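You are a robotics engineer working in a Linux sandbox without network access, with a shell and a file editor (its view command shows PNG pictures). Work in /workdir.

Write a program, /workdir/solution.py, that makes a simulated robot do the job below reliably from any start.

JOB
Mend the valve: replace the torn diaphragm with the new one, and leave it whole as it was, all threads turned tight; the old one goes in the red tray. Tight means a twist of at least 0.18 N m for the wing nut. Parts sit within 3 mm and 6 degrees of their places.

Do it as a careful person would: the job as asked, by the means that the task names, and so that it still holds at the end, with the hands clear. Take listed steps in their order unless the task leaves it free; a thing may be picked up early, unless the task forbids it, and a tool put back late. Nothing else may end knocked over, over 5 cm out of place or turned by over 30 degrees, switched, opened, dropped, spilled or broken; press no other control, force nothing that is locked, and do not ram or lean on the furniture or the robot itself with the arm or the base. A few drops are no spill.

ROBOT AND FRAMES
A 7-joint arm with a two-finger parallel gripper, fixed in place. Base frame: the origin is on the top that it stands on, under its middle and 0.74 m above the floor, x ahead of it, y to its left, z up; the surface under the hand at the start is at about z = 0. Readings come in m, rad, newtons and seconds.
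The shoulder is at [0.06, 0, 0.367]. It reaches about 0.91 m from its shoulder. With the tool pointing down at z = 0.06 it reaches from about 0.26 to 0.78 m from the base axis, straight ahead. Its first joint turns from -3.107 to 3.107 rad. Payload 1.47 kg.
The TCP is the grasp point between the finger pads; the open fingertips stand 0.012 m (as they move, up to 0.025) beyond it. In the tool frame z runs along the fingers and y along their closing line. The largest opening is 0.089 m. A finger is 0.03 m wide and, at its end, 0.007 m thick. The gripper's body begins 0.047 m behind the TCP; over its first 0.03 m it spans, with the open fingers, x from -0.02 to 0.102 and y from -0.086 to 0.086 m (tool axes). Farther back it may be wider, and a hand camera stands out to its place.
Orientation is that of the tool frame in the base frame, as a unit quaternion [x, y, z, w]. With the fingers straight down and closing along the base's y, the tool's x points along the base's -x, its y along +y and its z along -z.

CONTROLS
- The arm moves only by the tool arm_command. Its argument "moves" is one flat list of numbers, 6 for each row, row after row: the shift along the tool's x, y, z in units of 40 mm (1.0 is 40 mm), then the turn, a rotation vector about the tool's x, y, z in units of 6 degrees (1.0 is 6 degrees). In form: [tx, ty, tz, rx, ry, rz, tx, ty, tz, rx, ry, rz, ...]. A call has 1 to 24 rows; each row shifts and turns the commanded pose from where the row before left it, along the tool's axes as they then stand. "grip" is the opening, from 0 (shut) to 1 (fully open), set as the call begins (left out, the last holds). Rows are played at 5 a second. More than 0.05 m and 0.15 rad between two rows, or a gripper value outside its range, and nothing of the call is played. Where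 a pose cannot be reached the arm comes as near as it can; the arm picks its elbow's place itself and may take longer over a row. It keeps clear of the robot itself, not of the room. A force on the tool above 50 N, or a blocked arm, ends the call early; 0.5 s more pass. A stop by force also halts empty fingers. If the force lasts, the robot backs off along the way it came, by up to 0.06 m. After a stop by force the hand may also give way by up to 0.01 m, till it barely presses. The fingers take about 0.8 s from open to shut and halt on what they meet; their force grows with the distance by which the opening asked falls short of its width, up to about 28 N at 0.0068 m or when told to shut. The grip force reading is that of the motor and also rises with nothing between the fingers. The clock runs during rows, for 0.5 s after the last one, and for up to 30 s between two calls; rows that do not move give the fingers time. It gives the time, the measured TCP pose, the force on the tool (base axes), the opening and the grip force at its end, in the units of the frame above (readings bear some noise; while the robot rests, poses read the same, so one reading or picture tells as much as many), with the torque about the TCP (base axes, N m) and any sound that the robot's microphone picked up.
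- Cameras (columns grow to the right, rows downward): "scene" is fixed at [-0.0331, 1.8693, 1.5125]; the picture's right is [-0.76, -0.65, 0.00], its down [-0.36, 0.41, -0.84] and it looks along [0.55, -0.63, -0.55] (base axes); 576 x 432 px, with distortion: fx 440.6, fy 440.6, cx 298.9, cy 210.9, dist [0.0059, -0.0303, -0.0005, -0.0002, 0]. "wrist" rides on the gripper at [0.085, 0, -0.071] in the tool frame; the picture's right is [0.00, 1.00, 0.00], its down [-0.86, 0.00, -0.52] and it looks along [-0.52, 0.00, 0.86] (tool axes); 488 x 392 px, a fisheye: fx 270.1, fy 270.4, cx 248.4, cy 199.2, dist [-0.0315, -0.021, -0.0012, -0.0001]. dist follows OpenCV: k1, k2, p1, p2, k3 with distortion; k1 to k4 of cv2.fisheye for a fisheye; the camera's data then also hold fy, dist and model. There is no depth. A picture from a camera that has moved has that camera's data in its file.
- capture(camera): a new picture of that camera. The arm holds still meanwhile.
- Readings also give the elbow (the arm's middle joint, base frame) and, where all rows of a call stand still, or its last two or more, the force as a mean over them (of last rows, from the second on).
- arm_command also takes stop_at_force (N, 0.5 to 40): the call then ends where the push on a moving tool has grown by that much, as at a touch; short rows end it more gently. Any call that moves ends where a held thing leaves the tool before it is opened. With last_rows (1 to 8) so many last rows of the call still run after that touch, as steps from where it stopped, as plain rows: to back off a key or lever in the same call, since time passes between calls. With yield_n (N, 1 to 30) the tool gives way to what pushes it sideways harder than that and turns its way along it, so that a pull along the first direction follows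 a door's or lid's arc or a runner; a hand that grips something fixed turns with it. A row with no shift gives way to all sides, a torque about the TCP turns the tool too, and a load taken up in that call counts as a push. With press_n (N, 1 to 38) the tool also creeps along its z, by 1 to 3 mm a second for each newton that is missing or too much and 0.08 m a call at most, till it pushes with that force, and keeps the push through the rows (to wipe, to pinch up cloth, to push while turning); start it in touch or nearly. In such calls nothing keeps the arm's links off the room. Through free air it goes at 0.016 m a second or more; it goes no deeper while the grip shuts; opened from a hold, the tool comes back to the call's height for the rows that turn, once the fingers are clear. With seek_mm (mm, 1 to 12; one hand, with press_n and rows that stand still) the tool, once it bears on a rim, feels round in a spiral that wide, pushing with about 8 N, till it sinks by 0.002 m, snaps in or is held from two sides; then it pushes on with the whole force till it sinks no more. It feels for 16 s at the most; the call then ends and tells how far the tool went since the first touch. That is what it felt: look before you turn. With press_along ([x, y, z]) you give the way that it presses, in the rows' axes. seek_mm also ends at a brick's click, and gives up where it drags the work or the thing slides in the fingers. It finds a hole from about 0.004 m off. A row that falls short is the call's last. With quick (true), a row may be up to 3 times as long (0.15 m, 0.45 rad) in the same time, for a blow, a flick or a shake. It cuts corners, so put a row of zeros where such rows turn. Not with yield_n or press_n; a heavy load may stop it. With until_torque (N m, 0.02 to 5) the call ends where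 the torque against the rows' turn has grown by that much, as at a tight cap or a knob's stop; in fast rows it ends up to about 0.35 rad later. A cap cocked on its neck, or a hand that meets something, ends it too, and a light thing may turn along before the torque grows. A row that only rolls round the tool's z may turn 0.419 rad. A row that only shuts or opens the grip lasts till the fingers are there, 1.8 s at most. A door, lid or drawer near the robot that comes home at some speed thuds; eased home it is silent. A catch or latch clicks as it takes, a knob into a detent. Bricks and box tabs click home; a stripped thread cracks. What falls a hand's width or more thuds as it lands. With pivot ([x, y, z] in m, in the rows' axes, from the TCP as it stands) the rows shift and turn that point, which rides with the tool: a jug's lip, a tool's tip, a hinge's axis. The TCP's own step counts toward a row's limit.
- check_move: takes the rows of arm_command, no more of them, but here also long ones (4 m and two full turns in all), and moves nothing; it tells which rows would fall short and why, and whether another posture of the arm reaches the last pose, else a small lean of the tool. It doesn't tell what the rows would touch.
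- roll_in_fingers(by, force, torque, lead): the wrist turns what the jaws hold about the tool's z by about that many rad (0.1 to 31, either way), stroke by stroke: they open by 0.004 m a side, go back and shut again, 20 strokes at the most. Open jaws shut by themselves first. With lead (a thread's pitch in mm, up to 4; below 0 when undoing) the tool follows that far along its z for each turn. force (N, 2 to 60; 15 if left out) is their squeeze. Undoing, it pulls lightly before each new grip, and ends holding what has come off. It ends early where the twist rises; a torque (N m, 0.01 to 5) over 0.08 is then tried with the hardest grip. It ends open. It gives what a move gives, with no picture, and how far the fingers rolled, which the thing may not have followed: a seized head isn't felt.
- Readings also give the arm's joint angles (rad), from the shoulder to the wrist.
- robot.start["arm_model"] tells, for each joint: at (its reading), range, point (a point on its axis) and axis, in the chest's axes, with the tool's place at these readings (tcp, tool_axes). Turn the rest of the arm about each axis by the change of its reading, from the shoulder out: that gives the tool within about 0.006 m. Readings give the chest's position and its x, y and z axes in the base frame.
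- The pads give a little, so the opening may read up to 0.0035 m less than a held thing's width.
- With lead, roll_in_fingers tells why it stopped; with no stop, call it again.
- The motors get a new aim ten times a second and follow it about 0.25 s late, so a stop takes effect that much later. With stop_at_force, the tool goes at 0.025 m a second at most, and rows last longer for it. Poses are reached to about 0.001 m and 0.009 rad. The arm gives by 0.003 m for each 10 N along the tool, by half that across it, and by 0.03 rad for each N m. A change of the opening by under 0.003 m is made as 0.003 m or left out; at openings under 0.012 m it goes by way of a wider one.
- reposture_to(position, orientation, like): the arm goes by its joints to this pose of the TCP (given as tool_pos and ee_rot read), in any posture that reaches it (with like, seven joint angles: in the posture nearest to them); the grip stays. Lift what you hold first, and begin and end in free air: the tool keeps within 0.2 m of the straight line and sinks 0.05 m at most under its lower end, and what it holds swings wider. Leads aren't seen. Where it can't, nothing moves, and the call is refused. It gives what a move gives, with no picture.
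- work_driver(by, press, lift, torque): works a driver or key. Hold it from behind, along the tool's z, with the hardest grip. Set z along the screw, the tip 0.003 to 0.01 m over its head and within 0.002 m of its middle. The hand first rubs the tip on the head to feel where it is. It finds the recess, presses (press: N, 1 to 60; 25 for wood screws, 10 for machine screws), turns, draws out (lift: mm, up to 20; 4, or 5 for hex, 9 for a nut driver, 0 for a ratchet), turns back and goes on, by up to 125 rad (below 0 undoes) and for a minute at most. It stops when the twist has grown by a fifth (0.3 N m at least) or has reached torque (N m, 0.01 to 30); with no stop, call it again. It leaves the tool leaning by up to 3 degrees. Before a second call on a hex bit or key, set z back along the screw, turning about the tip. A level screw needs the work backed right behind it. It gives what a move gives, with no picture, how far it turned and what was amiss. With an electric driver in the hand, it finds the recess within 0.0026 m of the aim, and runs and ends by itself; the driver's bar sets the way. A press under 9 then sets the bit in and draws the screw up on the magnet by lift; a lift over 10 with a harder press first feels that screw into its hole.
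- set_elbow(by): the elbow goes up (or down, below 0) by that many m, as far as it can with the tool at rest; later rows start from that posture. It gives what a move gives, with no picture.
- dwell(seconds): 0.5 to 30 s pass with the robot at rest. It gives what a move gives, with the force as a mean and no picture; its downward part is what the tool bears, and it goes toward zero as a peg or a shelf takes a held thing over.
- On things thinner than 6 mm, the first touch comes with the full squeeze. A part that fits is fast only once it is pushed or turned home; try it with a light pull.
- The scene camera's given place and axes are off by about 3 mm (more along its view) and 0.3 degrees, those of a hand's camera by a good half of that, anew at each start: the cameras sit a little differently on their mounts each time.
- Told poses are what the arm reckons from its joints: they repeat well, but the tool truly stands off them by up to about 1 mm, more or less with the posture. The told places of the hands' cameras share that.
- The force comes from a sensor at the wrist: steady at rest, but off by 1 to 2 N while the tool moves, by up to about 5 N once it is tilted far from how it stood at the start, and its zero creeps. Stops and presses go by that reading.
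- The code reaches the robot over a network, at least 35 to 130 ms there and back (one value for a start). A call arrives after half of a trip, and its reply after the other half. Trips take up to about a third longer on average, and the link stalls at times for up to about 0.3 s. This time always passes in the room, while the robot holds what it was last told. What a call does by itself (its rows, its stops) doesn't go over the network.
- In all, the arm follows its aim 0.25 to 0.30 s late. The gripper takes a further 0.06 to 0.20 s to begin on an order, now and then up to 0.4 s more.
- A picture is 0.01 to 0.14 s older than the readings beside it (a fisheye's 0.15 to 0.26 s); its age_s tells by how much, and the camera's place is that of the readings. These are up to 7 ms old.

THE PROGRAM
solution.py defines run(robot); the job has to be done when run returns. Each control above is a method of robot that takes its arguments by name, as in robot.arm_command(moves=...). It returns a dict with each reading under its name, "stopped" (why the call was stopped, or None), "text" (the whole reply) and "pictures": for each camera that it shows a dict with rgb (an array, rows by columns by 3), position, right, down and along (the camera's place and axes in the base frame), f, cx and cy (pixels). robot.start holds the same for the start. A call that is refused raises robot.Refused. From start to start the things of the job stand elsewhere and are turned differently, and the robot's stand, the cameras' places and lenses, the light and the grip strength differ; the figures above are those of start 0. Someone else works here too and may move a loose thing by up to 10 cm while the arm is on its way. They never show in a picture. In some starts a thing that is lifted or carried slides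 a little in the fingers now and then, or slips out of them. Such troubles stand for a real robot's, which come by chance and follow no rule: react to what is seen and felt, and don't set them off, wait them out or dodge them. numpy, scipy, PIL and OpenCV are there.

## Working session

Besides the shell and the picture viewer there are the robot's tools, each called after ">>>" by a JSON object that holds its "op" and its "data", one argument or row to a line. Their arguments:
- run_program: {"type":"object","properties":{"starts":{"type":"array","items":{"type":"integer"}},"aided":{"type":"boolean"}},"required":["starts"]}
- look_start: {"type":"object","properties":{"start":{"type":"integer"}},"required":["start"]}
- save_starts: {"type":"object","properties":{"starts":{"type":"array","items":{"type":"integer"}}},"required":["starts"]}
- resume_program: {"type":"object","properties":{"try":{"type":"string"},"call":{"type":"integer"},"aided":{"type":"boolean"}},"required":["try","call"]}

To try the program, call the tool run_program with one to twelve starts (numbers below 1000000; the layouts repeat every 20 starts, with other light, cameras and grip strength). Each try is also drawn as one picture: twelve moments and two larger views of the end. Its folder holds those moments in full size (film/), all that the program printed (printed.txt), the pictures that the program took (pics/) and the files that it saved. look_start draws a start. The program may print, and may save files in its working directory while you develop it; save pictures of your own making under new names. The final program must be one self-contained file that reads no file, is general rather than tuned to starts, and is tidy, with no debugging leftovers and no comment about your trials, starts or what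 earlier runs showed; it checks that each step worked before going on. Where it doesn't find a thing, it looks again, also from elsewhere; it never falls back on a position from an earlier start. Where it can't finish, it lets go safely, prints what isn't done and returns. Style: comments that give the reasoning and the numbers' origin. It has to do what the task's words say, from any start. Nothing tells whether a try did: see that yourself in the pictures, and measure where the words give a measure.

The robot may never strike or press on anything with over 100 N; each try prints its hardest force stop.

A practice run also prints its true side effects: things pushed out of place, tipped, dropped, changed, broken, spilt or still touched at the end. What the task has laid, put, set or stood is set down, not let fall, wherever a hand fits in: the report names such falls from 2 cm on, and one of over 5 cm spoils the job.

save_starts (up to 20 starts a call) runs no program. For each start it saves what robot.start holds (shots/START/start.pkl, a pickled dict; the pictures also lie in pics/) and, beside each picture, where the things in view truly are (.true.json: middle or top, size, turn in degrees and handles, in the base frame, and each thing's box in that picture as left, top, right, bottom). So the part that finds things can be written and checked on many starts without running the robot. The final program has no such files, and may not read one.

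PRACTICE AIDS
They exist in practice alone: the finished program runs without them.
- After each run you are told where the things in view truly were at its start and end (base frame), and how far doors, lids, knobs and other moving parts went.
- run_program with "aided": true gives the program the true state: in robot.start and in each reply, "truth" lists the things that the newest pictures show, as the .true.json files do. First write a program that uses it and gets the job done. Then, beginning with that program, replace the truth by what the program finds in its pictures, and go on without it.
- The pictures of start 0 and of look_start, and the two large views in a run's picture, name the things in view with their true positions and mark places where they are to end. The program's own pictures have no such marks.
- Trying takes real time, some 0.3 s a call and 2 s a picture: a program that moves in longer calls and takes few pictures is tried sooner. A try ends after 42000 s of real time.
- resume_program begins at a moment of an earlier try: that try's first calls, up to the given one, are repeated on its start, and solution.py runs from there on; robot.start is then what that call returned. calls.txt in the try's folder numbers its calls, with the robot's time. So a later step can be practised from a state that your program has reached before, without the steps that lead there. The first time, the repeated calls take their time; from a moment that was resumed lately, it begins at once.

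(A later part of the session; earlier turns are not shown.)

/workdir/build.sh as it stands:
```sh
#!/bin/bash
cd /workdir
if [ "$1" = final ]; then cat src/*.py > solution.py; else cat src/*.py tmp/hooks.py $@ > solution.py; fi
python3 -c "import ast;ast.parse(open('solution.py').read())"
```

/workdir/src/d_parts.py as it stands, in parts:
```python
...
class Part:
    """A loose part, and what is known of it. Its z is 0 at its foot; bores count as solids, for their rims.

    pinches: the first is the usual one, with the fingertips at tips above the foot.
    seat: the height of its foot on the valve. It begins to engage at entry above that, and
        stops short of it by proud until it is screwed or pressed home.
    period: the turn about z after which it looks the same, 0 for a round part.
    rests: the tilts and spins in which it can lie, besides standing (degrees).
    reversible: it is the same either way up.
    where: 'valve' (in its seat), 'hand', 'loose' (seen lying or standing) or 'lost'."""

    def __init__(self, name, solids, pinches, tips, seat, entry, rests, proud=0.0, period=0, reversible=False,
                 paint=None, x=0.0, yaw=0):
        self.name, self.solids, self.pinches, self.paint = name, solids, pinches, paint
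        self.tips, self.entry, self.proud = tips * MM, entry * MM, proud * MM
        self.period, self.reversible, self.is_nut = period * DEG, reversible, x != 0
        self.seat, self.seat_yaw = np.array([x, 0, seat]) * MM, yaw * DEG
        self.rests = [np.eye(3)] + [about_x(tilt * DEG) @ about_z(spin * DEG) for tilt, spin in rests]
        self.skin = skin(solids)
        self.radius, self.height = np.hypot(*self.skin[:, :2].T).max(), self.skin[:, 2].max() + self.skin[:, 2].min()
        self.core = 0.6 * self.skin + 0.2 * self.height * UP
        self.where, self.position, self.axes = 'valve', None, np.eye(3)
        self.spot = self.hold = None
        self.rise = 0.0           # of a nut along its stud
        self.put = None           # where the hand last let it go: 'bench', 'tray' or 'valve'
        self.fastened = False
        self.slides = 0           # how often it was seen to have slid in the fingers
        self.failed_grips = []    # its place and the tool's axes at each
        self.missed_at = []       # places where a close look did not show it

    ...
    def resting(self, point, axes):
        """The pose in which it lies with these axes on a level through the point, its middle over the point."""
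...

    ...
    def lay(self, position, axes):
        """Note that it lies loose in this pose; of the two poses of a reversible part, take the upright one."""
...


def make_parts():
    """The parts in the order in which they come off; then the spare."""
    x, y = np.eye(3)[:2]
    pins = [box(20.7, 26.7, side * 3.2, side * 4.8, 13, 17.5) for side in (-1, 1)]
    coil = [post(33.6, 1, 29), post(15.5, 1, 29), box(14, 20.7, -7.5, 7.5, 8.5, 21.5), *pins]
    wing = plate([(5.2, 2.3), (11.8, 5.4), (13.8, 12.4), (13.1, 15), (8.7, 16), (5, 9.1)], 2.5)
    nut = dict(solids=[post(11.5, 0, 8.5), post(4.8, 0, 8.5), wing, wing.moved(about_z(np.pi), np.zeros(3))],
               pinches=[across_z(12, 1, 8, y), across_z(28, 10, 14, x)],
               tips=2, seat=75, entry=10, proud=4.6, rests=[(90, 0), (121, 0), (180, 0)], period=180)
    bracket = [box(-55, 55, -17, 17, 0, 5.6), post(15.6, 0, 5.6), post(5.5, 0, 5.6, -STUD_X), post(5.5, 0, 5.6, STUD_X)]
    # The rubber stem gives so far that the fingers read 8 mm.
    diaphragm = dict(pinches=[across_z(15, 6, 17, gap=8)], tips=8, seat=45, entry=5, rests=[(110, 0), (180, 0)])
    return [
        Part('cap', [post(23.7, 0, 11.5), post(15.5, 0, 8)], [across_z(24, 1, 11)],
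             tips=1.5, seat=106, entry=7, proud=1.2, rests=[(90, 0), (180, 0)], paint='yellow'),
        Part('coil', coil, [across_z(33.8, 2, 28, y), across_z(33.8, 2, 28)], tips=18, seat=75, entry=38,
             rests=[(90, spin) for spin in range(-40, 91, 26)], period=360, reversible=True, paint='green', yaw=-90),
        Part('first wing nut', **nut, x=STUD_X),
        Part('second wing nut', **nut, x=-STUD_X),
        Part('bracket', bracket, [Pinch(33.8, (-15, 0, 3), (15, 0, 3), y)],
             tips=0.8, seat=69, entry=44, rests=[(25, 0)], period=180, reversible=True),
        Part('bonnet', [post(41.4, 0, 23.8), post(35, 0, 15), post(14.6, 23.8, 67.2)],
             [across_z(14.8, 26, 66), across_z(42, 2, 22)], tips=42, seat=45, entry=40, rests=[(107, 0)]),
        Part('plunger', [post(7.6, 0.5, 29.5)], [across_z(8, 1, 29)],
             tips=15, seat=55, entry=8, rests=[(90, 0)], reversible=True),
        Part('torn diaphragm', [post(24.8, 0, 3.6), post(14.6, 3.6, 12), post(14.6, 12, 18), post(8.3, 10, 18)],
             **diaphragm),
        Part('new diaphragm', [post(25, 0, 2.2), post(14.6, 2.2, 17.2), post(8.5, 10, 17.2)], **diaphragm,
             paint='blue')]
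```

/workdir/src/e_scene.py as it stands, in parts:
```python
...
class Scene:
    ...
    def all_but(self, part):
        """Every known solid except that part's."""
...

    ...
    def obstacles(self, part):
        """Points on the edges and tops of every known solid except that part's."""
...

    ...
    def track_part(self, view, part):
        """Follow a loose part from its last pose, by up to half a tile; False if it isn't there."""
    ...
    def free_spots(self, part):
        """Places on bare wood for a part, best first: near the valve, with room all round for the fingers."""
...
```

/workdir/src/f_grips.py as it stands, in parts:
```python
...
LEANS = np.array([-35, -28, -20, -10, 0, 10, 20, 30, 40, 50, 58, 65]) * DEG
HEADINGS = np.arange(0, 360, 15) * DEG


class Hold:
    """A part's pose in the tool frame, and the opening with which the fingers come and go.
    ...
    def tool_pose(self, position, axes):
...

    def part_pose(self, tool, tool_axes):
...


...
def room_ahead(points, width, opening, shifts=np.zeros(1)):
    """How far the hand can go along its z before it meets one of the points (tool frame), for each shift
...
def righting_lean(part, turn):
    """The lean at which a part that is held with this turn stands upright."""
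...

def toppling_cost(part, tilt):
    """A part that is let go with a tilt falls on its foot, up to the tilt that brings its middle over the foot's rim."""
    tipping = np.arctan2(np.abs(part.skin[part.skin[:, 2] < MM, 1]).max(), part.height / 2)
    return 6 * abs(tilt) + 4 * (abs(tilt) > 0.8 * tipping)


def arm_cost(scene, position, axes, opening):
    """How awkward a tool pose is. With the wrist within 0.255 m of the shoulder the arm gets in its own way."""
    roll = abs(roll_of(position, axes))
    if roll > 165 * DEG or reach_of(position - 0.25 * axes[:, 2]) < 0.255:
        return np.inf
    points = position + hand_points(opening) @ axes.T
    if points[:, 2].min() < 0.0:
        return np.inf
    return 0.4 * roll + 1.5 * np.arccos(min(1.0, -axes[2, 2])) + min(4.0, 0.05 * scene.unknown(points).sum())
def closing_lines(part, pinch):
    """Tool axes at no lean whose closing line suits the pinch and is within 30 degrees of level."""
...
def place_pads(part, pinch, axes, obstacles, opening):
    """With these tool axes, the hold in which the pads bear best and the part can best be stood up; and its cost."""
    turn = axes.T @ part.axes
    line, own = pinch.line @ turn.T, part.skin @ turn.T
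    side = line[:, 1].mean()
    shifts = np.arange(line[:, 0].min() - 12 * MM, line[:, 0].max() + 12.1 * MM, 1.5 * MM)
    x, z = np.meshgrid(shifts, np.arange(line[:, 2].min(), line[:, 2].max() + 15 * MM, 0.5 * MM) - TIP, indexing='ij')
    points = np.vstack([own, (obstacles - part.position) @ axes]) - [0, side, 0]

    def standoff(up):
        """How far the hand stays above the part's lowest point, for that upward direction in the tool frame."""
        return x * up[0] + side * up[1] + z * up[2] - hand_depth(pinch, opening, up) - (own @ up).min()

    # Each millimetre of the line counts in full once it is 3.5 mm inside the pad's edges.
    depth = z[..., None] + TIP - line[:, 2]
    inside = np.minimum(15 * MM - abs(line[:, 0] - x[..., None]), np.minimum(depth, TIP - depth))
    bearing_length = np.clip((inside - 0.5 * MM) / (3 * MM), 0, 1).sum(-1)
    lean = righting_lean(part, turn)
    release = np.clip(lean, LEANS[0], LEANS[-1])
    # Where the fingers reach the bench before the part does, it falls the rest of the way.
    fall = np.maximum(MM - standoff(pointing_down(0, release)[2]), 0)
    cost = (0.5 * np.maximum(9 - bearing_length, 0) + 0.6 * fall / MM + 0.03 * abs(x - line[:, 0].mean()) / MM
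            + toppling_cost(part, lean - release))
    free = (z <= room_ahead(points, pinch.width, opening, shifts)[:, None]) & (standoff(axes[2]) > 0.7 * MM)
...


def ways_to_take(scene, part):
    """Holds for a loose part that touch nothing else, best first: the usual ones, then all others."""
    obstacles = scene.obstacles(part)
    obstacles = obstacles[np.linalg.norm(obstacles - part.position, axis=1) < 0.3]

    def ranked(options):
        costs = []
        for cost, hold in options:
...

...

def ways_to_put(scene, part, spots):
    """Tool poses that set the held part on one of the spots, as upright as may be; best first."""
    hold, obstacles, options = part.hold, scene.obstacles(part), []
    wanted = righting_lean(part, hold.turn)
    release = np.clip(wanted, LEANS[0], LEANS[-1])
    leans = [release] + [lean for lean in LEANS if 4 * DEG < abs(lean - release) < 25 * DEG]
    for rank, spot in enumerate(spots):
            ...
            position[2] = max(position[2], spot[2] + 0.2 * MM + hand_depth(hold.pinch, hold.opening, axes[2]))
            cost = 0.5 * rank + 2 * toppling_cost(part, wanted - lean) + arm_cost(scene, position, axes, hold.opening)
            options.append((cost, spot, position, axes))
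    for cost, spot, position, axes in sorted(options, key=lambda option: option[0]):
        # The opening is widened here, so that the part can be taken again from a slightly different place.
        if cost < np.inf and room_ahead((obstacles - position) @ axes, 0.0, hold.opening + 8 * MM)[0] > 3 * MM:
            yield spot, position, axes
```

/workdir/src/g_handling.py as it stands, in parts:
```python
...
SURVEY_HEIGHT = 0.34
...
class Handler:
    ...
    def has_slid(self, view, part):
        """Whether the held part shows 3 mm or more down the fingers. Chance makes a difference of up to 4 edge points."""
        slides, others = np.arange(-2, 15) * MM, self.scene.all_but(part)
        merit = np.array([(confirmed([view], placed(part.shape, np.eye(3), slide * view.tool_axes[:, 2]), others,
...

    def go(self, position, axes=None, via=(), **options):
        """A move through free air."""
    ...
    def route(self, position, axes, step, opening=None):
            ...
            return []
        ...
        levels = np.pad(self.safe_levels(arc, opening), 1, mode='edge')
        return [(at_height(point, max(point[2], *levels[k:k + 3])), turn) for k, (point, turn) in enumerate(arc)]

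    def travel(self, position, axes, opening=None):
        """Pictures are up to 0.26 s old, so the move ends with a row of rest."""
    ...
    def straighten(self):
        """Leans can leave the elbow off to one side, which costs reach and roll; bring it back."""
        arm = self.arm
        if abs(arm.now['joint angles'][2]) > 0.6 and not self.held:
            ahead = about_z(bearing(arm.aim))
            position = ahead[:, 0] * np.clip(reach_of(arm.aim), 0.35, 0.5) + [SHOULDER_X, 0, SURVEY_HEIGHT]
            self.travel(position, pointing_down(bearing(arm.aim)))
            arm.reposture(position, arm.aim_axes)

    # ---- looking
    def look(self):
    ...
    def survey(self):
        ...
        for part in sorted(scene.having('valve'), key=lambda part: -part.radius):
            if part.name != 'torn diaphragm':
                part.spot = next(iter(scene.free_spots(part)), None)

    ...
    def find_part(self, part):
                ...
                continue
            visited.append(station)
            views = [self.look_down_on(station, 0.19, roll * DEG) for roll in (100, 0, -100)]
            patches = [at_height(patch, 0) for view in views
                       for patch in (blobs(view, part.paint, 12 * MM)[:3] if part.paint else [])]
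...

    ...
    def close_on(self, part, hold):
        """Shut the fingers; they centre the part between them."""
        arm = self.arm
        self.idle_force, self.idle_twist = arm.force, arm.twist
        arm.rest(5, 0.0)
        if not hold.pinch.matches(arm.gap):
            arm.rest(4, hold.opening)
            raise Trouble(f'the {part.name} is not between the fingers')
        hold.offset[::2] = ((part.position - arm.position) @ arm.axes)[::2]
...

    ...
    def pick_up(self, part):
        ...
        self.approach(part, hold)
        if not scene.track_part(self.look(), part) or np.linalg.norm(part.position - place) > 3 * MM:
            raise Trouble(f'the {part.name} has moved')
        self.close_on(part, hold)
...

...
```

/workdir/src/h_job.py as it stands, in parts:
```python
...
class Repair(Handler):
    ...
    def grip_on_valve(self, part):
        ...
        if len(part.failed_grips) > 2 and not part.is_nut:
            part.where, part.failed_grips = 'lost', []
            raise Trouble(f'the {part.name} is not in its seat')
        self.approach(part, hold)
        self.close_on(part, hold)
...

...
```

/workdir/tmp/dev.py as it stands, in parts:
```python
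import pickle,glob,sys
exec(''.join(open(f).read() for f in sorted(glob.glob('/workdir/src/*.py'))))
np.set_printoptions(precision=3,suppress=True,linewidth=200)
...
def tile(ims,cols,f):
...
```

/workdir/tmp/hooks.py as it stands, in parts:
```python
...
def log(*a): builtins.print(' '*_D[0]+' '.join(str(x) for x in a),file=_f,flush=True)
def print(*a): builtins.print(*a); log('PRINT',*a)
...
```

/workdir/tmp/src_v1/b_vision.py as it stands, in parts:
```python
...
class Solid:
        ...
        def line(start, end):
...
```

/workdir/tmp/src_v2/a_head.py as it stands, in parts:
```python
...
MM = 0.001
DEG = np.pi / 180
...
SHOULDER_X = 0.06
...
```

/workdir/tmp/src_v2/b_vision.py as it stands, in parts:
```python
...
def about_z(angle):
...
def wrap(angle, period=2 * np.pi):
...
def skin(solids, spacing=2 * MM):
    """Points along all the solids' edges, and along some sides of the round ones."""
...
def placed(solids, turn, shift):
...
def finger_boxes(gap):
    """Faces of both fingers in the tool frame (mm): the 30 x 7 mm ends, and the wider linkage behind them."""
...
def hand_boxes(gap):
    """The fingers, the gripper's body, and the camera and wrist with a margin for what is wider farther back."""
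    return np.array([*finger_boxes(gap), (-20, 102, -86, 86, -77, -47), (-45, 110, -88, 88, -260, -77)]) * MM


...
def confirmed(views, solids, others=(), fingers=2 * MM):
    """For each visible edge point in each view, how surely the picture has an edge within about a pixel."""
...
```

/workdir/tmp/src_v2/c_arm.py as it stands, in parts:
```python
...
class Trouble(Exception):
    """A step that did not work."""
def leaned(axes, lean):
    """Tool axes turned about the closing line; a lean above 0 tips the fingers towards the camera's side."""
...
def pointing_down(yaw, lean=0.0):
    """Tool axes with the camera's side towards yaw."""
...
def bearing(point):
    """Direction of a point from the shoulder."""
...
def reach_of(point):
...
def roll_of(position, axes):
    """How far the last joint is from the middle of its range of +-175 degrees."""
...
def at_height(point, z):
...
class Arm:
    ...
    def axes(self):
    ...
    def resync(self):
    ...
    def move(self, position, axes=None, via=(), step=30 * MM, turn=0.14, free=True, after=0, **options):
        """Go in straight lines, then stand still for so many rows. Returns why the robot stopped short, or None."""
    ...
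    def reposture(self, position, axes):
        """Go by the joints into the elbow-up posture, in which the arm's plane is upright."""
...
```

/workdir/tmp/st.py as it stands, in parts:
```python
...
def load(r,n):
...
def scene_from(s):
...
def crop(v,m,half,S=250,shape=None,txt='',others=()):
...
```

View /workdir/tmp/a.png

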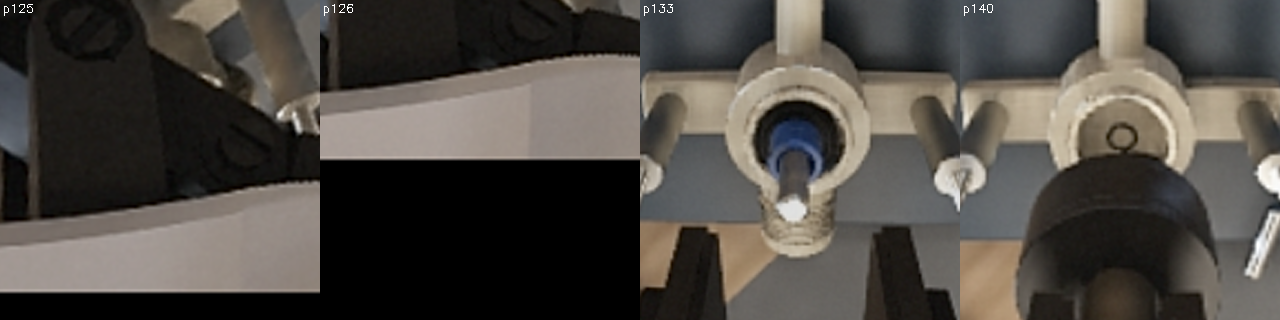

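```bash
cd /workdir && grep -n "c860 p139 lift" -A24 runs/028_start54/log.txt | grep -v "PRINT" | sed -e 's/^[0-9]*[-:]//' -e 's/  */ /g' | cut -c1-170
```

```text
 c860 p139 lift(bonnet:lost) -> p [439.3 124.9 80. ] yaw 15 lean -0 F [ 0.3 -0.6 0.1] Mz 0.02 gap 14.8 
2006s c860 > fit(bonnet:hand)
 valve p140 True [ 0.6 -0.2] 0.24 agree 0.73
 c867 p140 press() -> p [ 355.3 -154.8 127.6] yaw 40 lean -0 F [-0.9 -1.1 2.9] Mz 0.01 gap 14.8 
 ! c868 2023.1 stopped in row 2: it sank and bears again, or is held from two sides; the commanded pose is now the measured one 
 c868 p140 press() -> p [ 353.8 -157.4 118.1] yaw 40 lean -2 F [-0.9 -0.9 1.3] Mz 0.02 gap 14.4 
 c870 p140 press() -> p [ 353.8 -157.7 118.1] yaw 40 lean -2 F [-2.1 0.4 6.5] Mz 0.03 gap 14.4 
 c871 p140 press() -> p [ 353. -156.4 118.1] yaw 39 lean -2 F [-0.1 -1.6 4.1] Mz 0.03 gap 14.4 
 c873 p140 press() -> p [ 353.4 -156. 118. ] yaw 40 lean -2 F [-0.6 -0.5 6. ] Mz 0.03 gap 14.4 
 c874 p140 press() -> p [ 354.5 -155.4 118.1] yaw 41 lean -2 F [-0.5 0.7 3.9] Mz 0.03 gap 14.4 
 c874 X insert(bonnet:hand) the bonnet does not go into its place | p [ 354.5 -155.4 118.1] yaw 41 lean -2 F [-0.5 0.7 3.9] Mz 0.03 gap 14.4 q [-0.2 0. -0.2 2.7 -0.1 0.4 
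c874 X fit(bonnet:hand) the bonnet does not go into its place | p [ 354.5 -155.4 118.1] yaw 41 lean -2 F [-0.5 0.7 3.9] Mz 0.03 gap 14.4 q [-0.2 0. -0.2 2.7 -0.1 0.4 -1.1
2061s c874 > get_clear()
2064s c876 > set_down(bonnet:hand, bench)
 c883 p140 let_go(bonnet:hand) -> p [439.3 124.6 110.7] yaw 18 lean 0 F [ 0.3 -0.3 0.3] Mz 0.02 gap 36.4 
 part p141 bonnet True [-8.5 -1.9] 0.0 agree 0.78 TRUE-est [-0.1 -0.4 0.4] tilt 0/0 yaw -54
2078s c884 > pick_up(bonnet:loose)
 part p142 bonnet True [-0.5 -0.4] 0.0 agree 0.79 TRUE-est [0.4 0. 0.4] tilt 0/0 yaw -54
 c889 p142 approach(bonnet:lost) -> p [431.6 122.2 66.6] yaw 15 lean -0 F [ 0.1 -0.7 0.4] Mz 0.02 gap 36.4 
 part p143 bonnet True [-0.1 -0.2] 0.0 agree 0.79 TRUE-est [0.5 0.2 0.4] tilt 0/0 yaw -54
 c891 p143 close_on(bonnet:lost) -> p [431.3 122. 66.3] yaw 15 lean 0 F [ 0.2 -0.6 0.5] Mz 0.02 gap 14.4 
 c893 p143 lift(bonnet:lost) -> p [431.6 122.1 78.4] yaw 15 lean 0 F [ 0. -0.6 0.1] Mz 0.01 gap 14.4 
2090s c893 > fit(bonnet:hand)
 valve p144 True [-0.3 0.2] -0.02 agree 0.74
```

```bash
cd /workdir; for s in 43 57; do grep -B4 -A3 "passed its limit" runs/028_start$s/log.txt | grep -v "PRINT\|valve p" | sed -e 's/(the readings.*//' -e 's/  */ /g' | cut -c1-150; echo; done; grep -c "refused" runs/02[78]_*/log.txt | grep -v ":0"; grep -h -B6 "124\.[0-9]* -46[56]" runs/028_start4*/log.txt | sed -e 's/  */ /g' | cut -c1-170 | head -9
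```

```text
2253s c801 > pick_up(new diaphragm:loose)
 part p140 new diaphragm True [0.1 0.5] 0.0 agree 0.80 TRUE-est [0.6 0.1 0.4] tilt 0/0 yaw -151
 c806 p140 approach(new diaphragm:lost) -> p [ 316.9 -188.2 32.6] yaw -30 lean 0 F [ 0.5 0. -1.3] Mz 0.01 gap 35.2 
 part p141 new diaphragm True [ 0. -0.6] 0.0 agree 0.69 TRUE-est [0.5 0.7 0.4] tilt 0/0 yaw -151
 ! c808 2261.8 stopped in row 1: the force on the tool passed its limit at 60 N 
 c808 p141 close_on(new diaphragm:lost) -> p [ 316.9 -188.7 34.2] yaw -30 lean 0 F [ 0.9 -0.1 -0.9] Mz 0.02 gap 7.5 
 c810 p141 lift(new diaphragm:lost) -> p [ 316.8 -188.6 45.9] yaw -30 lean -0 F [ 0.3 0. -1.1] Mz 0.02 gap 7.5 
2265s c810 > fit(new diaphragm:hand)

1037s c448 > pick_up(new diaphragm:loose)
 part p65 new diaphragm True [0.6 0.2] 0.0 agree 0.73 TRUE-est [0.2 1.2 0.2] tilt 0/0 yaw -155
 c457 p65 approach(new diaphragm:lost) -> p [452.2 -15.9 48.2] yaw -45 lean -0 F [ 0. -0.1 -0.4] Mz -0.01 gap 36.8 
 part p66 new diaphragm True [-0.2 0.1] 0.0 agree 0.45 TRUE-est [0.4 1.1 0.2] tilt 0/0 yaw -155
 ! c459 1061.8 stopped in row 1: the force on the tool passed its limit at 50 N 
 c459 p66 close_on(new diaphragm:lost) -> p [451.1 -15.8 48.3] yaw -45 lean 0 F [ 0.3 0. -0.7] Mz -0.01 gap 14.0 
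 c461 p66 lift(new diaphragm:lost) -> p [452.2 -15.4 60.5] yaw -45 lean 0 F [ 0.1 -0.1 -0.6] Mz -0.01 gap 14.0 
1065s c461 > fit(new diaphragm:hand)

c543 X find_part(first wing nut:lost) a move fell short (out of reach) | p [ 125.3 -475.9 305. ] yaw -121 lean 0 F [ 0.4 -0.2 -1. ] Mz 0.03 gap 88.8 q [-0.7 1.1 -1.6 1.4 
PRINT Setback: a move fell short (out of reach).
1673s c543 > get_clear()
c549 p107 reposture() -> p [ 125.2 -475.7 339.9] yaw -82 lean 0 F [ 0.2 -0.2 -0.9] Mz 0.01 gap 88.8 
1684s c549 > find_part(first wing nut:lost)
 c555 p110 search_part(first wing nut:lost) -> False at [ 139.8 -454.2 3.9] tilt 83 TRUE-est [-29.6 -17.3 0.1] tilt 121/83 yaw -167 
 c555 p110 search_part(first wing nut:lost) -> True at [ 124.5 -466.3 9.2] tilt 121 TRUE-est [-0.2 -1.1 -0.1] tilt 121/121 yaw -179 cpu 17.0
```

```bash
cd /workdir && cat > tmp/z.py <<'E'
exec(open('/workdir/tmp/st.py').read())
import glob
np.set_printoptions(precision=1,suppress=True)
_TN={'cap':'coil cap','coil':'solenoid coil','bracket':'clamp bracket','bonnet':'valve bonnet'}
ims=[]
for f in sorted(glob.glob('/workdir/runs/02[78]_*/log.txt')):
    r=f.split('/')[-2]; L=open(f).read().split('\n')
    for i,l in enumerate(L):
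        m=re.search(r'X insert\((.*):hand\).*has slid',l)
        if m:
            n=int(re.search(r'valve p(\d+)',[x for x in L[:i] if 'valve p' in x][-1]).group(1))
            d=load(r,n); sc=scene_from(d); P=sc.parts[m.group(1)]; v=d['view']
            P.position,P.axes=P.hold.part_pose(v.tool,v.tool_axes)
            ts=[t for t in d['truth'] if _TN.get(P.name,'wing nut' if 'nut' in P.name else P.name) in t['name']]
            t=min(ts,key=lambda t:np.linalg.norm(np.array(t['centre'])-P.middle))
            drops=[x.strip() for x in L[max(0,i-4):i] if 'DROP' in x]
            print(r,n,P.name,(np.array(t['centre'])-P.middle)*1000,t['tilt'],'gap %.1f'%(v.gap*1000),drops[-1][:30] if drops else '')
E
python3 tmp/z.py
```

```text
028_start41 58 new diaphragm [0.5 1.8 0.2] 14 gap 7.9 
028_start42 132 new diaphragm [-0.3  0.2 -0.2] 0 gap 8.4 
028_start54 136 bonnet [ -0.1   0.3 -15.1] 3 gap 14.8 DROP bonnet on 1/19 at [ 145.4
028_start57 67 new diaphragm [-47.4  30.  -46. ] 0 gap 14.0 
028_start57 77 new diaphragm [ 0.  -0.1  1.3] 2 gap 8.0 
```

```bash
cd /workdir && cat > tmp/z.py <<'E'
exec(open('/workdir/tmp/st.py').read())
import glob
np.set_printoptions(precision=0,suppress=True,linewidth=200)
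ims=[]
for r,n in (('028_start41',58),('028_start42',132),('028_start57',77)):
    d=load(r,n); sc=scene_from(d); P=sc.parts['new diaphragm']; v=d['view']
    P.position,P.axes=P.hold.part_pose(v.tool,v.tool_axes)
    slides, others = np.arange(-2, 15) * MM, sc.all_but(P)
    print(np.array([(confirmed([v], placed(P.shape, np.eye(3), s * v.tool_axes[:, 2]), others,0.5 * MM) - 0.3).sum() for s in slides]))
    ims.append(crop(v,P.middle,30,320,P.shape,'p%d'%n))
tile(ims,3,'/workdir/tmp/a.png')
for f in sorted(glob.glob('/workdir/runs/027_*/log.txt')):
    r=f.split('/')[-2]; t=open(f).read()
    m=re.search(r'fit\(new diaphragm:hand\)\n\s*valve p(\d+)',t)
    if m:
        d=load(r,int(m.group(1))); sc=scene_from(d); P=sc.parts['new diaphragm']; v=d['view']
        P.position,P.axes=P.hold.part_pose(v.tool,v.tool_axes)
        print(r,np.array([(confirmed([v], placed(P.shape, np.eye(3), s * v.tool_axes[:, 2]), sc.all_but(P),0.5 * MM) - 0.3).sum() for s in slides]))
E
python3 tmp/z.py
```

```text
[ -1.  -4.  -5.  -3.  -2.  -4.  -3.  -2.  -3.  -8. -11. -10.  -6.  -2.  -0.   2.   7.]
[ -2.   5.   3.   1.   3.   0.  -1.  -6.  -9.  -9.  -9.  -7.  -7. -10.  -1.   8.  15.]
[ 3.  4.  2.  3.  0. -3. -2. -1. -5. -4. -3. -7. -9. -4. -0.  5. 12.]
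027_start23 [ 3.  5.  3.  4.  6.  3. -0. -1. -3. -2. -4. -1. -3. -8. -7.  1.  4.]
027_start25 [ 5.  4.  4.  7.  6.  5.  3. -3. -4. -6. -7. -5. -7. -5.  3.  7. 11.]
027_start26 [ 1.  4.  5.  8.  9.  7.  5.  2. -0. -3. -0. -2. -7. -5.  1.  7. 10.]
027_start28 [  1.  -1.   0.   0.  -3.  -5.  -5.  -4.  -6.  -6.  -6. -10. -15. -15. -11. -10. -12.]
027_start29 [  4.   2.   1.   2.   0.  -1.  -5.  -4.  -5.  -7.  -5.  -6. -10. -12.  -9.  -7.  -7.]
027_start30 [-1.  2.  2.  5.  3.  0.  1. -0. -1. -1. -1. -1. -2. -2.  1.  0.  4.]
027_start31 [ -0.  -2.   1.   1.  -5.  -6.  -6.  -4.  -6.  -5.  -4.  -9. -10.  -6.  -2.   3.   2.]
027_start32 [  2.   1.  -1.   1.   2.   0.  -2.  -5.  -8. -10. -12.  -8.  -9. -10.  -7.  -3.   4.]
027_start33 [  2.   0.   0.   2.  -1.  -4.  -6.  -5.  -7.  -7.  -6. -10. -12.  -9.  -7.  -4.  -2.]
027_start35 [  1.  -0.  -2.   1.   0.  -4.  -4.  -3.  -6.  -7.  -4.  -5. -11. -12.  -8.  -2.   1.]
027_start36 [ 4.  7.  7.  6.  4.  1. -1. -4. -3. -5. -4. -6. -8. -8. -6.  1.  4.]
027_start39 [ -1.  -2.  -2.   2.  -0.  -3.  -4.  -4.  -8.  -8.  -8.  -7. -11. -10.  -7.  -2.   3.]
```

View /workdir/tmp/a.png

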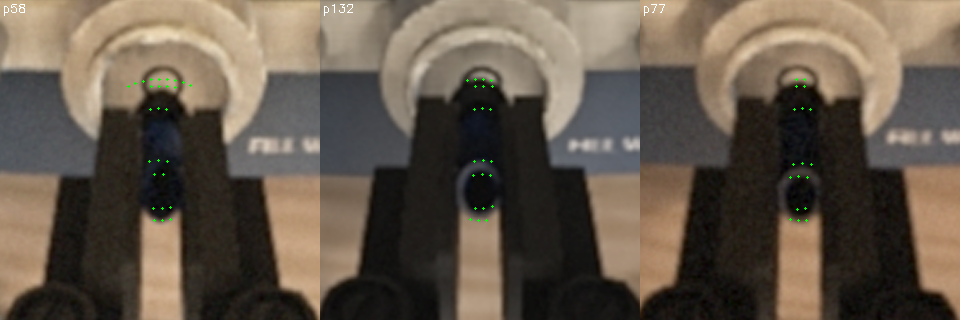

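```bash
cd /workdir && rm -rf tmp/src_v3 && cp -r src tmp/src_v3 && cat > tmp/ed.py <<'E'
def sub(f,a,b):
    p='/workdir/src/'+f+'.py'; s=open(p).read()
    assert s.count(a)==1,(f,s.count(a),a[:60])
    open(p,'w').write(s.replace(a,b))
E
cat > tmp/z.py <<'E'
exec(open('/workdir/tmp/ed.py').read())
# wrist
sub('b_vision','''    """The fingers, the gripper's body, and the camera and wrist with a margin for what is wider farther back."""
    return np.array([*finger_boxes(gap), (-20, 102, -86, 86, -77, -47), (-45, 110, -88, 88, -260, -77)]) * MM''',
'''    """The fingers, the gripper's body, and the camera with a margin for what is wider farther back. By the
    arm's model the forearm ends 247 mm behind the TCP and 76 mm off the tool's axis, on any side."""
    return np.array([*finger_boxes(gap), (-20, 102, -86, 86, -77, -47), (-45, 110, -88, 88, -230, -77),
                     (-125, 125, -125, 125, -290, -230)]) * MM''')
sub('f_grips','''    obstacles = obstacles[np.linalg.norm(obstacles - part.position, axis=1) < 0.3]

    def ranked''','''
    def ranked''')
sub('f_grips','''    obstacles = obstacles[np.linalg.norm(obstacles - part.position, axis=1) < 0.3]
    top =''','''    top =''')
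# two-stage righting
sub('f_grips','''def toppling_cost(part, tilt):
    """A part that is let go with a tilt falls on its foot, up to the tilt that brings its middle over the foot's rim."""
    tipping = np.arctan2(np.abs(part.skin[part.skin[:, 2] < MM, 1]).max(), part.height / 2)
    return 6 * abs(tilt) + 4 * (abs(tilt) > 0.8 * tipping)
''','''def toppling_cost(part, tilt):
    """A part that is let go with a tilt falls on its foot, up to the tilt that brings its middle over the foot's
    rim. If the hand can't turn it that far, it is best laid on its side, to be stood up from there in a second go."""
    tipping = np.arctan2(np.abs(part.skin[part.skin[:, 2] < MM, 1]).max(), part.height / 2)
    tilt = abs(wrap(tilt))
    return 6 * tilt if tilt < 0.8 * tipping else 12 + 8 * abs(tilt - part.side_tilt)


def release_lean(part, turn):
    """The best lean at which to let go of a part that is held with this turn, and its cost."""
    wanted = righting_lean(part, turn)
    leans = np.clip(wrap(wanted + np.array([0, -1, 1]) * part.side_tilt), LEANS[0], LEANS[-1])
    return min((toppling_cost(part, wanted - lean), lean) for lean in leans)[::-1]
''')
sub('f_grips','''    lean = righting_lean(part, turn)
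    release = np.clip(lean, LEANS[0], LEANS[-1])
''','''    release, toppling = release_lean(part, turn)
''')
sub('f_grips','''    cost = (0.5 * np.maximum(9 - bearing_length, 0) + 0.6 * fall / MM + 0.03 * abs(x - line[:, 0].mean()) / MM
            + toppling_cost(part, lean - release))''','''    cost = 0.5 * np.maximum(9 - bearing_length, 0) + 0.6 * fall / MM + 0.03 * abs(x - line[:, 0].mean()) / MM + toppling''')
sub('f_grips','''    wanted = righting_lean(part, hold.turn)
    release = np.clip(wanted, LEANS[0], LEANS[-1])
''','''    wanted, release = righting_lean(part, hold.turn), release_lean(part, hold.turn)[0]
''')
sub('d_parts','''        self.skin = skin(solids)
''','''        self.side_tilt = rests[0][0] * DEG
        self.skin = skin(solids)
''')
sub('d_parts','''rests: the tilts and spins in which it can lie, besides standing (degrees).''','''rests: the tilts and spins in which it can lie, besides standing (degrees); the first is on its side.''')
sub('d_parts','''rests=[(107, 0)]),''','''rests=[(107, 0), (90, 0)]),''')
# slides
sub('g_handling','''        slides, others = np.arange(-2, 15) * MM, self.scene.all_but(part)''','''        slides, others = np.arange(-2 * MM, min(15 * MM, part.height - part.tips), MM), self.scene.all_but(part)''')
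# low carry
sub('g_handling','''        return [(at_height(point, max(point[2], *levels[k:k + 3])), turn) for k, (point, turn) in enumerate(arc)]''',
'''        floors = [min(start[2], position[2]) if self.held else point[2] for point, _ in arc]
        floors[0], floors[-1] = start[2], position[2]
        return [(at_height(point, max(floors[k], *levels[k:k + 3])), turn) for k, (point, turn) in enumerate(arc)]''')
# posture
sub('g_handling','''        """Leans can leave the elbow off to one side, which costs reach and roll; bring it back."""
        arm = self.arm
        if abs(arm.now['joint angles'][2]) > 0.6 and not self.held:
            ahead = about_z(bearing(arm.aim))
            position = ahead[:, 0] * np.clip(reach_of(arm.aim), 0.35, 0.5) + [SHOULDER_X, 0, SURVEY_HEIGHT]
            self.travel(position, pointing_down(bearing(arm.aim)))
            arm.reposture(position, arm.aim_axes)
''','''        """Leans can leave the elbow off to one side or the wrist flipped, which costs reach and roll; undo that."""
        arm, joints = self.arm, self.arm.now['joint angles']
        if self.held or (abs(joints[2]) < 0.6 and abs(joints[4]) < 1.2 and arm.axes[2, 2] < -np.cos(25 * DEG)):
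            return
        heading = bearing(arm.aim)
        position = about_z(heading)[:, 0] * np.clip(reach_of(arm.aim), 0.35, 0.5) + [SHOULDER_X, 0, SURVEY_HEIGHT]
        # From such a posture these moves may fall short. It is enough to be high up, as the joints do the rest.
        for pose in ((at_height(arm.aim, SURVEY_HEIGHT), arm.aim_axes), (position, pointing_down(heading))):
            arm.move(*pose, step=35 * MM)
            arm.resync()
            if arm.position[2] < 0.2:
                raise Trouble('the hand does not come up')
        arm.reposture(position, pointing_down(heading))
''')
sub('g_handling','''            visited.append(station)
            views =''','''            visited.append(station)
            self.straighten()
            views =''')
# closing
sub('g_handling','''        arm.rest(5, 0.0)
        if not hold''','''        arm.rest(5, 0.0)
        if arm.now['stopped']:
            arm.rest(5, 0.0)
        if not hold''')
sub('g_handling','''"""Shut the fingers; they centre the part between them."""''','''"""Shut the fingers, again if a jolt has halted them; they centre the part between them."""''')
sub('g_handling','''        if not scene.track_part(self.look(), part) or np.linalg.norm(part.position - place) > 3 * MM:
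            raise''','''        # The fingers hide too much of a part that lies on its side; there their gap has to tell.
        if hold.usual and not (scene.track_part(self.look(), part) and np.linalg.norm(part.position - place) < 3 * MM):
            raise''')
# ghosts in the seat
sub('h_job','''            part.where, part.failed_grips = 'lost', []
''','''            part.where, part.failed_grips = 'lost', []
            part.missed_at.append(part.position)
''')
E
python3 tmp/z.py && ./build.sh && cat > tmp/t17.py <<'E'
exec(open('/workdir/tmp/st.py').read())
import time
d=load('027_start23',30); 
for name in sys.argv[1:] or ['cap','coil','first wing nut','bonnet','plunger','new diaphragm','torn diaphragm']:
  sc=scene_from(d); part=sc.parts[name]
  for rest in part.rests[1:4]:
    out=[]
    for yaw in (0,90,180,270):
        sc=scene_from(d); part=sc.parts[name]; part.where='lost'; spot=sc.free_spots(part)[0]
        part.lay(*part.resting(spot,about_z(bearing(spot)+yaw*DEG)@rest))
        hs=list(islice(ways_to_take(sc,part),60))
        if not hs: out.append('none'); continue
        h=hs[0]; pos,ax=h.tool_pose(part.position,part.axes); part.hold=h; part.where='hand'
        w=next(ways_to_put(sc,part,sc.free_spots(part)),None)
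        rl=np.degrees(righting_lean(part,h.turn)); pl=np.degrees(np.arcsin(w[2][2,0])) if w else np.nan
        out.append('p%d pick%.0f r%.0f put%.0f>%.0f n%d'%(part.pinches.index(h.pinch),np.degrees(np.arcsin(ax[2,0])),np.degrees(roll_of(pos,ax)),pl,rl-pl,len(hs)))
    print('%-8s %3.0f'%(name[:8],np.degrees(np.arccos(rest[2,2]))),' | '.join(out),flush=True)
E
time python3 tmp/t17.py
```

```text
cap       90 p0 pick-10 r-88 put65>15 n58 | p0 pick-10 r0 put65>15 n26 | p0 pick-10 r88 put65>15 n58 | p0 pick9 r-2 put-35>-45 n24
cap      180 p0 pick-0 r1 put65>115 n60 | p0 pick0 r1 put65>115 n60 | p0 pick0 r1 put65>115 n60 | p0 pick0 r1 put65>115 n60
coil      90 p1 pick-28 r88 put62>0 n60 | p1 pick-28 r0 put62>-0 n38 | p1 pick-28 r88 put62>-0 n60 | p1 pick-28 r0 put62>0 n36
coil      90 p1 pick-26 r77 put62>0 n40 | p1 pick-19 r9 put65>5 n22 | p1 pick-19 r96 put65>5 n50 | p1 pick-19 r-9 put65>5 n22
coil      90 p1 pick-0 r86 put65>25 n22 | p1 pick-9 r5 put65>15 n10 | p1 pick-0 r-86 put65>25 n22 | p1 pick-0 r0 put65>25 n10
first wi  90 p1 pick0 r-89 put65>25 n44 | p1 pick0 r0 put65>25 n14 | p1 pick0 r89 put65>25 n42 | p1 pick0 r-0 put0>-90 n14
first wi 121 p1 pick-0 r92 put-31>-90 n4 | p1 pick0 r0 put31>90 n2 | p1 pick-0 r-92 put-31>-90 n4 | p1 pick-0 r-0 put-31>-90 n2
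first wi 180 p0 pick-20 r0 put65>95 n42 | p0 pick-20 r88 put65>95 n54 | p0 pick-20 r0 put65>95 n42 | p0 pick-20 r-88 put65>95 n54
bonnet   107 p0 pick-28 r-88 put65>14 n60 | p0 pick-28 r0 put65>14 n60 | p0 pick-35 r87 put65>7 n60 | p0 pick50 r-0 put-35>-22 n60
bonnet    90 p0 pick-28 r-87 put62>-0 n60 | p0 pick-28 r0 put62>-0 n60 | p0 pick-28 r87 put62>-0 n60 | p0 pick50 r-0 put-35>-5 n60
plunger   90 p0 pick0 r90 put0>90 n16 | p0 pick0 r0 put0>90 n8 | p0 pick0 r-90 put0>90 n16 | p0 pick0 r0 put0>90 n8
new diap 110 p0 pick0 r91 put0>-110 n15 | p0 pick-10 r0 put65>35 n8 | p0 pick-10 r88 put65>35 n15 | p0 pick0 r0 put0>-110 n4
new diap 180 none | none | none | none
torn dia 110 p0 pick0 r92 put0>-110 n10 | p0 pick-10 r0 put65>35 n6 | p0 pick-10 r88 put65>35 n10 | p0 pick0 r0 put0>-110 n3
torn dia 180 none | none | none | none
real	0m38.996s
user	0m37.763s
sys	0m1.387s
```

```bash
cd /workdir && cat > tmp/z.py <<'E'
exec(open('/workdir/tmp/ed.py').read())
sub('f_grips','''    rim. If the hand can't turn it that far, it is best laid on its side, to be stood up from there in a second go."""''',
'''    rim. If the hand can't turn it that far, it is best laid on its side, to be stood up from there in a second go;
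    one that lies so already gains only a better place by that."""''')
sub('f_grips','''    return 6 * tilt if tilt < 0.8 * tipping else 12 + 8 * abs(tilt - part.side_tilt)''',
'''    if tilt < 0.8 * tipping:
        return 6 * tilt
    return 30 * abs(tilt - part.side_tilt) + (15 if part.axes[2, 2] < np.cos(part.side_tilt + 10 * DEG) else 30)''')
sub('f_grips','''            cost = 0.5 * rank + 2 * toppling_cost(part, wanted - lean) + arm_cost(scene, position, axes, hold.opening)
''','''            cost = 0.5 * rank + 2 * toppling_cost(part, wanted - lean) + arm_cost(scene, position, axes, hold.opening)
            # A part that is laid across the arm's direction can be taken again from either end.
            if abs(wrap(wanted - lean)) > 70 * DEG:
                cost += 2 * abs(np.cos(roll_of(position, axes)))
''')
E
python3 tmp/z.py && ./build.sh && time python3 tmp/t17.py cap 'first wing nut' plunger 'new diaphragm'
```

```text
cap       90 p0 pick-10 r-88 put65>15 n58 | p0 pick-10 r0 put65>15 n26 | p0 pick-10 r88 put65>15 n58 | p0 pick9 r-2 put-35>-45 n24
cap      180 p0 pick58 r-61 put-32>-90 n60 | p0 pick58 r-61 put-32>-90 n60 | p0 pick58 r-76 put-32>-90 n60 | p0 pick58 r-61 put-32>-90 n60
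first wi  90 p1 pick0 r-89 put65>25 n44 | p1 pick0 r0 put65>25 n14 | p1 pick0 r89 put65>25 n42 | p1 pick0 r-0 put0>-90 n14
first wi 121 p1 pick-0 r92 put-31>-90 n4 | p1 pick0 r0 put31>90 n2 | p1 pick-0 r-92 put-31>-90 n4 | p1 pick-0 r-0 put-31>-90 n2
first wi 180 p0 pick-28 r0 put62>90 n42 | p0 pick-28 r-88 put62>90 n54 | p0 pick-28 r0 put62>90 n42 | p0 pick-28 r-88 put62>90 n54
plunger   90 p0 pick-20 r-91 put65>5 n16 | p0 pick-20 r0 put65>5 n8 | p0 pick-20 r-91 put65>5 n16 | p0 pick-20 r0 put65>5 n8
new diap 110 p0 pick0 r91 put0>-110 n15 | p0 pick-10 r0 put65>35 n8 | p0 pick-10 r88 put65>35 n15 | p0 pick0 r0 put0>-110 n4
new diap 180 none | none | none | none
real	0m17.036s
user	0m16.973s
sys	0m0.260s
```

```bash
cd /workdir && cat > tmp/z.py <<'E'
exec(open('/workdir/tmp/st.py').read())
d=load('027_start23',30)
sc=scene_from(d); part=sc.parts['new diaphragm']; part.where='lost'; spot=sc.free_spots(part)[0]
part.lay(*part.resting(spot,about_z(bearing(spot))@part.rests[1]))
obs=sc.obstacles(part); pinch=part.pinches[0]
print(spot,sc.position,[(n,(p.position*1000).round()) for n,p in sc.parts.items() if p.where=='loose'])
for level in closing_lines(part,pinch)[:2]:
    for lean in LEANS[:8]:
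        axes=leaned(level,lean)
        for spare in (20,9):
            c,h=place_pads(part,pinch,axes,obs,pinch.width+spare*MM); c0,_=place_pads(part,pinch,axes,obs[:0],pinch.width+spare*MM)
            pos,ax=h.tool_pose(part.position,part.axes)
            if c0<np.inf: print('roll %.0f lean %.0f spare %d cost %.1f free %.1f arm %.1f'%(np.degrees(roll_of(pos,ax)),np.degrees(lean),spare,c,c0,arm_cost(sc,pos,ax,h.opening)),np.degrees(righting_lean(part,h.turn)).round())
E
python3 tmp/z.py
```

```text
[0.604 0.052 0.   ] [ 0.447 -0.111  0.   ] [('cap', array([325., 146.,   0.])), ('coil', array([364.,  45.,   0.])), ('first wing nut', array([396., 132.,   0.])), ('second wing nut', array([604., 133.,   0.])), ('bracket', array([500.,  72.,   0.])), ('bonnet', array([588., -19.,   0.])), ('plunger', array([ 324., -188.,    0.])), ('torn diaphragm', array([ 225., -284.,    4.])), ('new diaphragm', array([603.,  60.,  13.]))]
roll 91 lean -10 spare 20 cost 32.3 free 32.3 arm 0.9 -120.0
roll 91 lean -10 spare 9 cost 32.3 free 32.3 arm 0.9 -120.0
roll 91 lean 0 spare 20 cost 30.9 free 30.9 arm 0.6 -110.0
roll 91 lean 0 spare 9 cost 30.9 free 30.9 arm 0.6 -110.0
roll 92 lean 10 spare 20 cost 30.7 free 30.7 arm 0.9 -100.0
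roll 92 lean 10 spare 9 cost 30.8 free 30.8 arm 0.9 -100.0
roll -91 lean -10 spare 20 cost inf free 4.2 arm 0.9 100.0
roll -91 lean -10 spare 9 cost inf free 4.2 arm 0.9 100.0
roll -89 lean 0 spare 20 cost 31.0 free 31.0 arm 0.6 110.0
roll -89 lean 0 spare 9 cost 31.0 free 31.0 arm 0.6 110.0
roll -89 lean 10 spare 20 cost 32.0 free 32.0 arm 0.9 120.0
roll -89 lean 10 spare 9 cost 32.0 free 32.0 arm 0.9 120.0
roll -89 lean 20 spare 20 cost 33.5 free 33.5 arm 1.1 130.0
roll -89 lean 20 spare 9 cost 33.5 free 33.5 arm 1.1 130.0
```

```bash
cd /workdir && cat > tmp/z.py <<'E'
exec(open('/workdir/tmp/ed.py').read())
sub('f_grips','''            # A part that is laid across the arm's direction can be taken again from either end.
            if abs(wrap(wanted - lean)) > 70 * DEG:
                cost += 2 * abs(np.cos(roll_of(position, axes)))
''','')
sub('f_grips','''        if cost < np.inf and room_ahead((obstacles - position) @ axes, 0.0, hold.opening + 8 * MM)[0] > 3 * MM:
            yield spot, position, axes''','''        if cost < np.inf and room_ahead((obstacles - position) @ axes, 0.0, hold.opening + 8 * MM)[0] > 3 * MM:
            if cost < 2 * SECOND_GO or can_stand_up(scene, part, *part.resting(spot, axes @ hold.turn)):
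                yield spot, position, axes''')
sub('f_grips','''def ways_to_put(''','''def can_stand_up(scene, part, position, axes):
    """Whether one more go would stand the part up, if it lay in that pose."""
    now, part.position, part.axes = (part.position, part.axes), position, axes
    hold = next(ways_to_take(scene, part), None)
    part.position, part.axes = now
    return hold is not None and release_lean(part, hold.turn)[1] < SECOND_GO


def ways_to_put(''')
sub('f_grips','''(15 if part.axes[2, 2] < np.cos(part.side_tilt + 10 * DEG) else 30)''','''SECOND_GO * (1 if part.axes[2, 2] < np.cos(part.side_tilt + 10 * DEG) else 2)''')
sub('f_grips','''HEADINGS = np.arange(0, 360, 15) * DEG
''','''HEADINGS = np.arange(0, 360, 15) * DEG
# Costs only rank the ways. Having to take a part a second time outweighs any awkward hold or pose.
SECOND_GO = 15
''')
E
python3 tmp/z.py && ./build.sh && time python3 tmp/t17.py cap 'first wing nut' 'new diaphragm'; python3 tmp/t16.py
```

```text
cap       90 p0 pick-10 r-88 put65>15 n58 | p0 pick-10 r0 put65>15 n26 | p0 pick-10 r88 put65>15 n58 | p0 pick9 r-2 put-35>-45 n24
cap      180 p0 pick58 r-61 put-32>-90 n60 | p0 pick58 r-61 put-32>-90 n60 | p0 pick58 r-76 put-32>-90 n60 | p0 pick58 r-61 put-32>-90 n60
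first wi  90 p1 pick0 r-89 put65>25 n44 | p1 pick0 r0 put65>25 n14 | p1 pick0 r89 put65>25 n42 | p1 pick0 r-0 put0>-90 n14
first wi 121 p1 pick-0 r92 put-31>-90 n4 | p1 pick0 r0 put31>90 n2 | p1 pick-0 r-92 put-31>-90 n4 | p1 pick-0 r-0 put-31>-90 n2
first wi 180 p0 pick-28 r0 put62>90 n42 | p0 pick-28 r-88 put62>90 n54 | p0 pick-28 r0 put62>90 n42 | p0 pick-28 r-88 put62>90 n54
new diap 110 p0 pick0 r91 put0>-110 n15 | p0 pick-10 r0 put65>35 n8 | p0 pick-10 r88 put65>35 n15 | p0 pick0 r0 put0>-110 n4
new diap 180 none | none | none | none
_start0 second wing nut  at [110. -33.   6.] n 86 t 0.7 lean 0 roll 60 shift [25. 37.  0.] then holds 10
_start0 torn diaphragm   at [46. 34. 25.] n 79 t 0.7 lean 0 roll 0 shift [25. 38.  0.] then holds 0
start13 second wing nut  at [-56. -18.  20.] n 10 t 0.6 lean 60 roll -31 shift [ 15. -42.   0.] then holds 0
start13 torn diaphragm   at [27. 26. 25.] n 43 t 0.7 lean 0 roll 0 shift [37. 26.  0.] then holds 10
_start3 bracket          at [ 32. -74.   3.] n 29 t 0.7 lean 0 roll 45 shift [ -6. -45.   0.] then holds 10
_start3 plunger          at [-35. -94.   3.] n 100 t 0.6 lean 0 roll 0 shift [-27. -36.   0.] then holds 10
_start5 first wing nut   at [ 41. -37.  20.] n 27 t 0.7 lean 0 roll 59 shift [ -9. -44.   0.] then holds 0
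_start5 bracket          at [ 19. -89.   3.] n 65 t 0.7 lean 0 roll 15 shift [ 25. -37.   0.] then holds 10
_start9 first wing nut   at [ 13. -40.  23.] n 1 t 0.6 lean 60 roll -46 shift [ 31. -32.   0.] then holds 9
_start9 bracket          at [ 67. -72.   3.] n 38 t 0.6 lean 0 roll 75 shift [ -1. -45.   0.] then holds 10
_start9 plunger          at [ 37. -82.   7.] n 64 t 0.7 lean 0 roll 15 shift [ 11. -44.   0.] then holds 10
real	0m18.134s
user	0m18.261s
sys	0m0.076s
```

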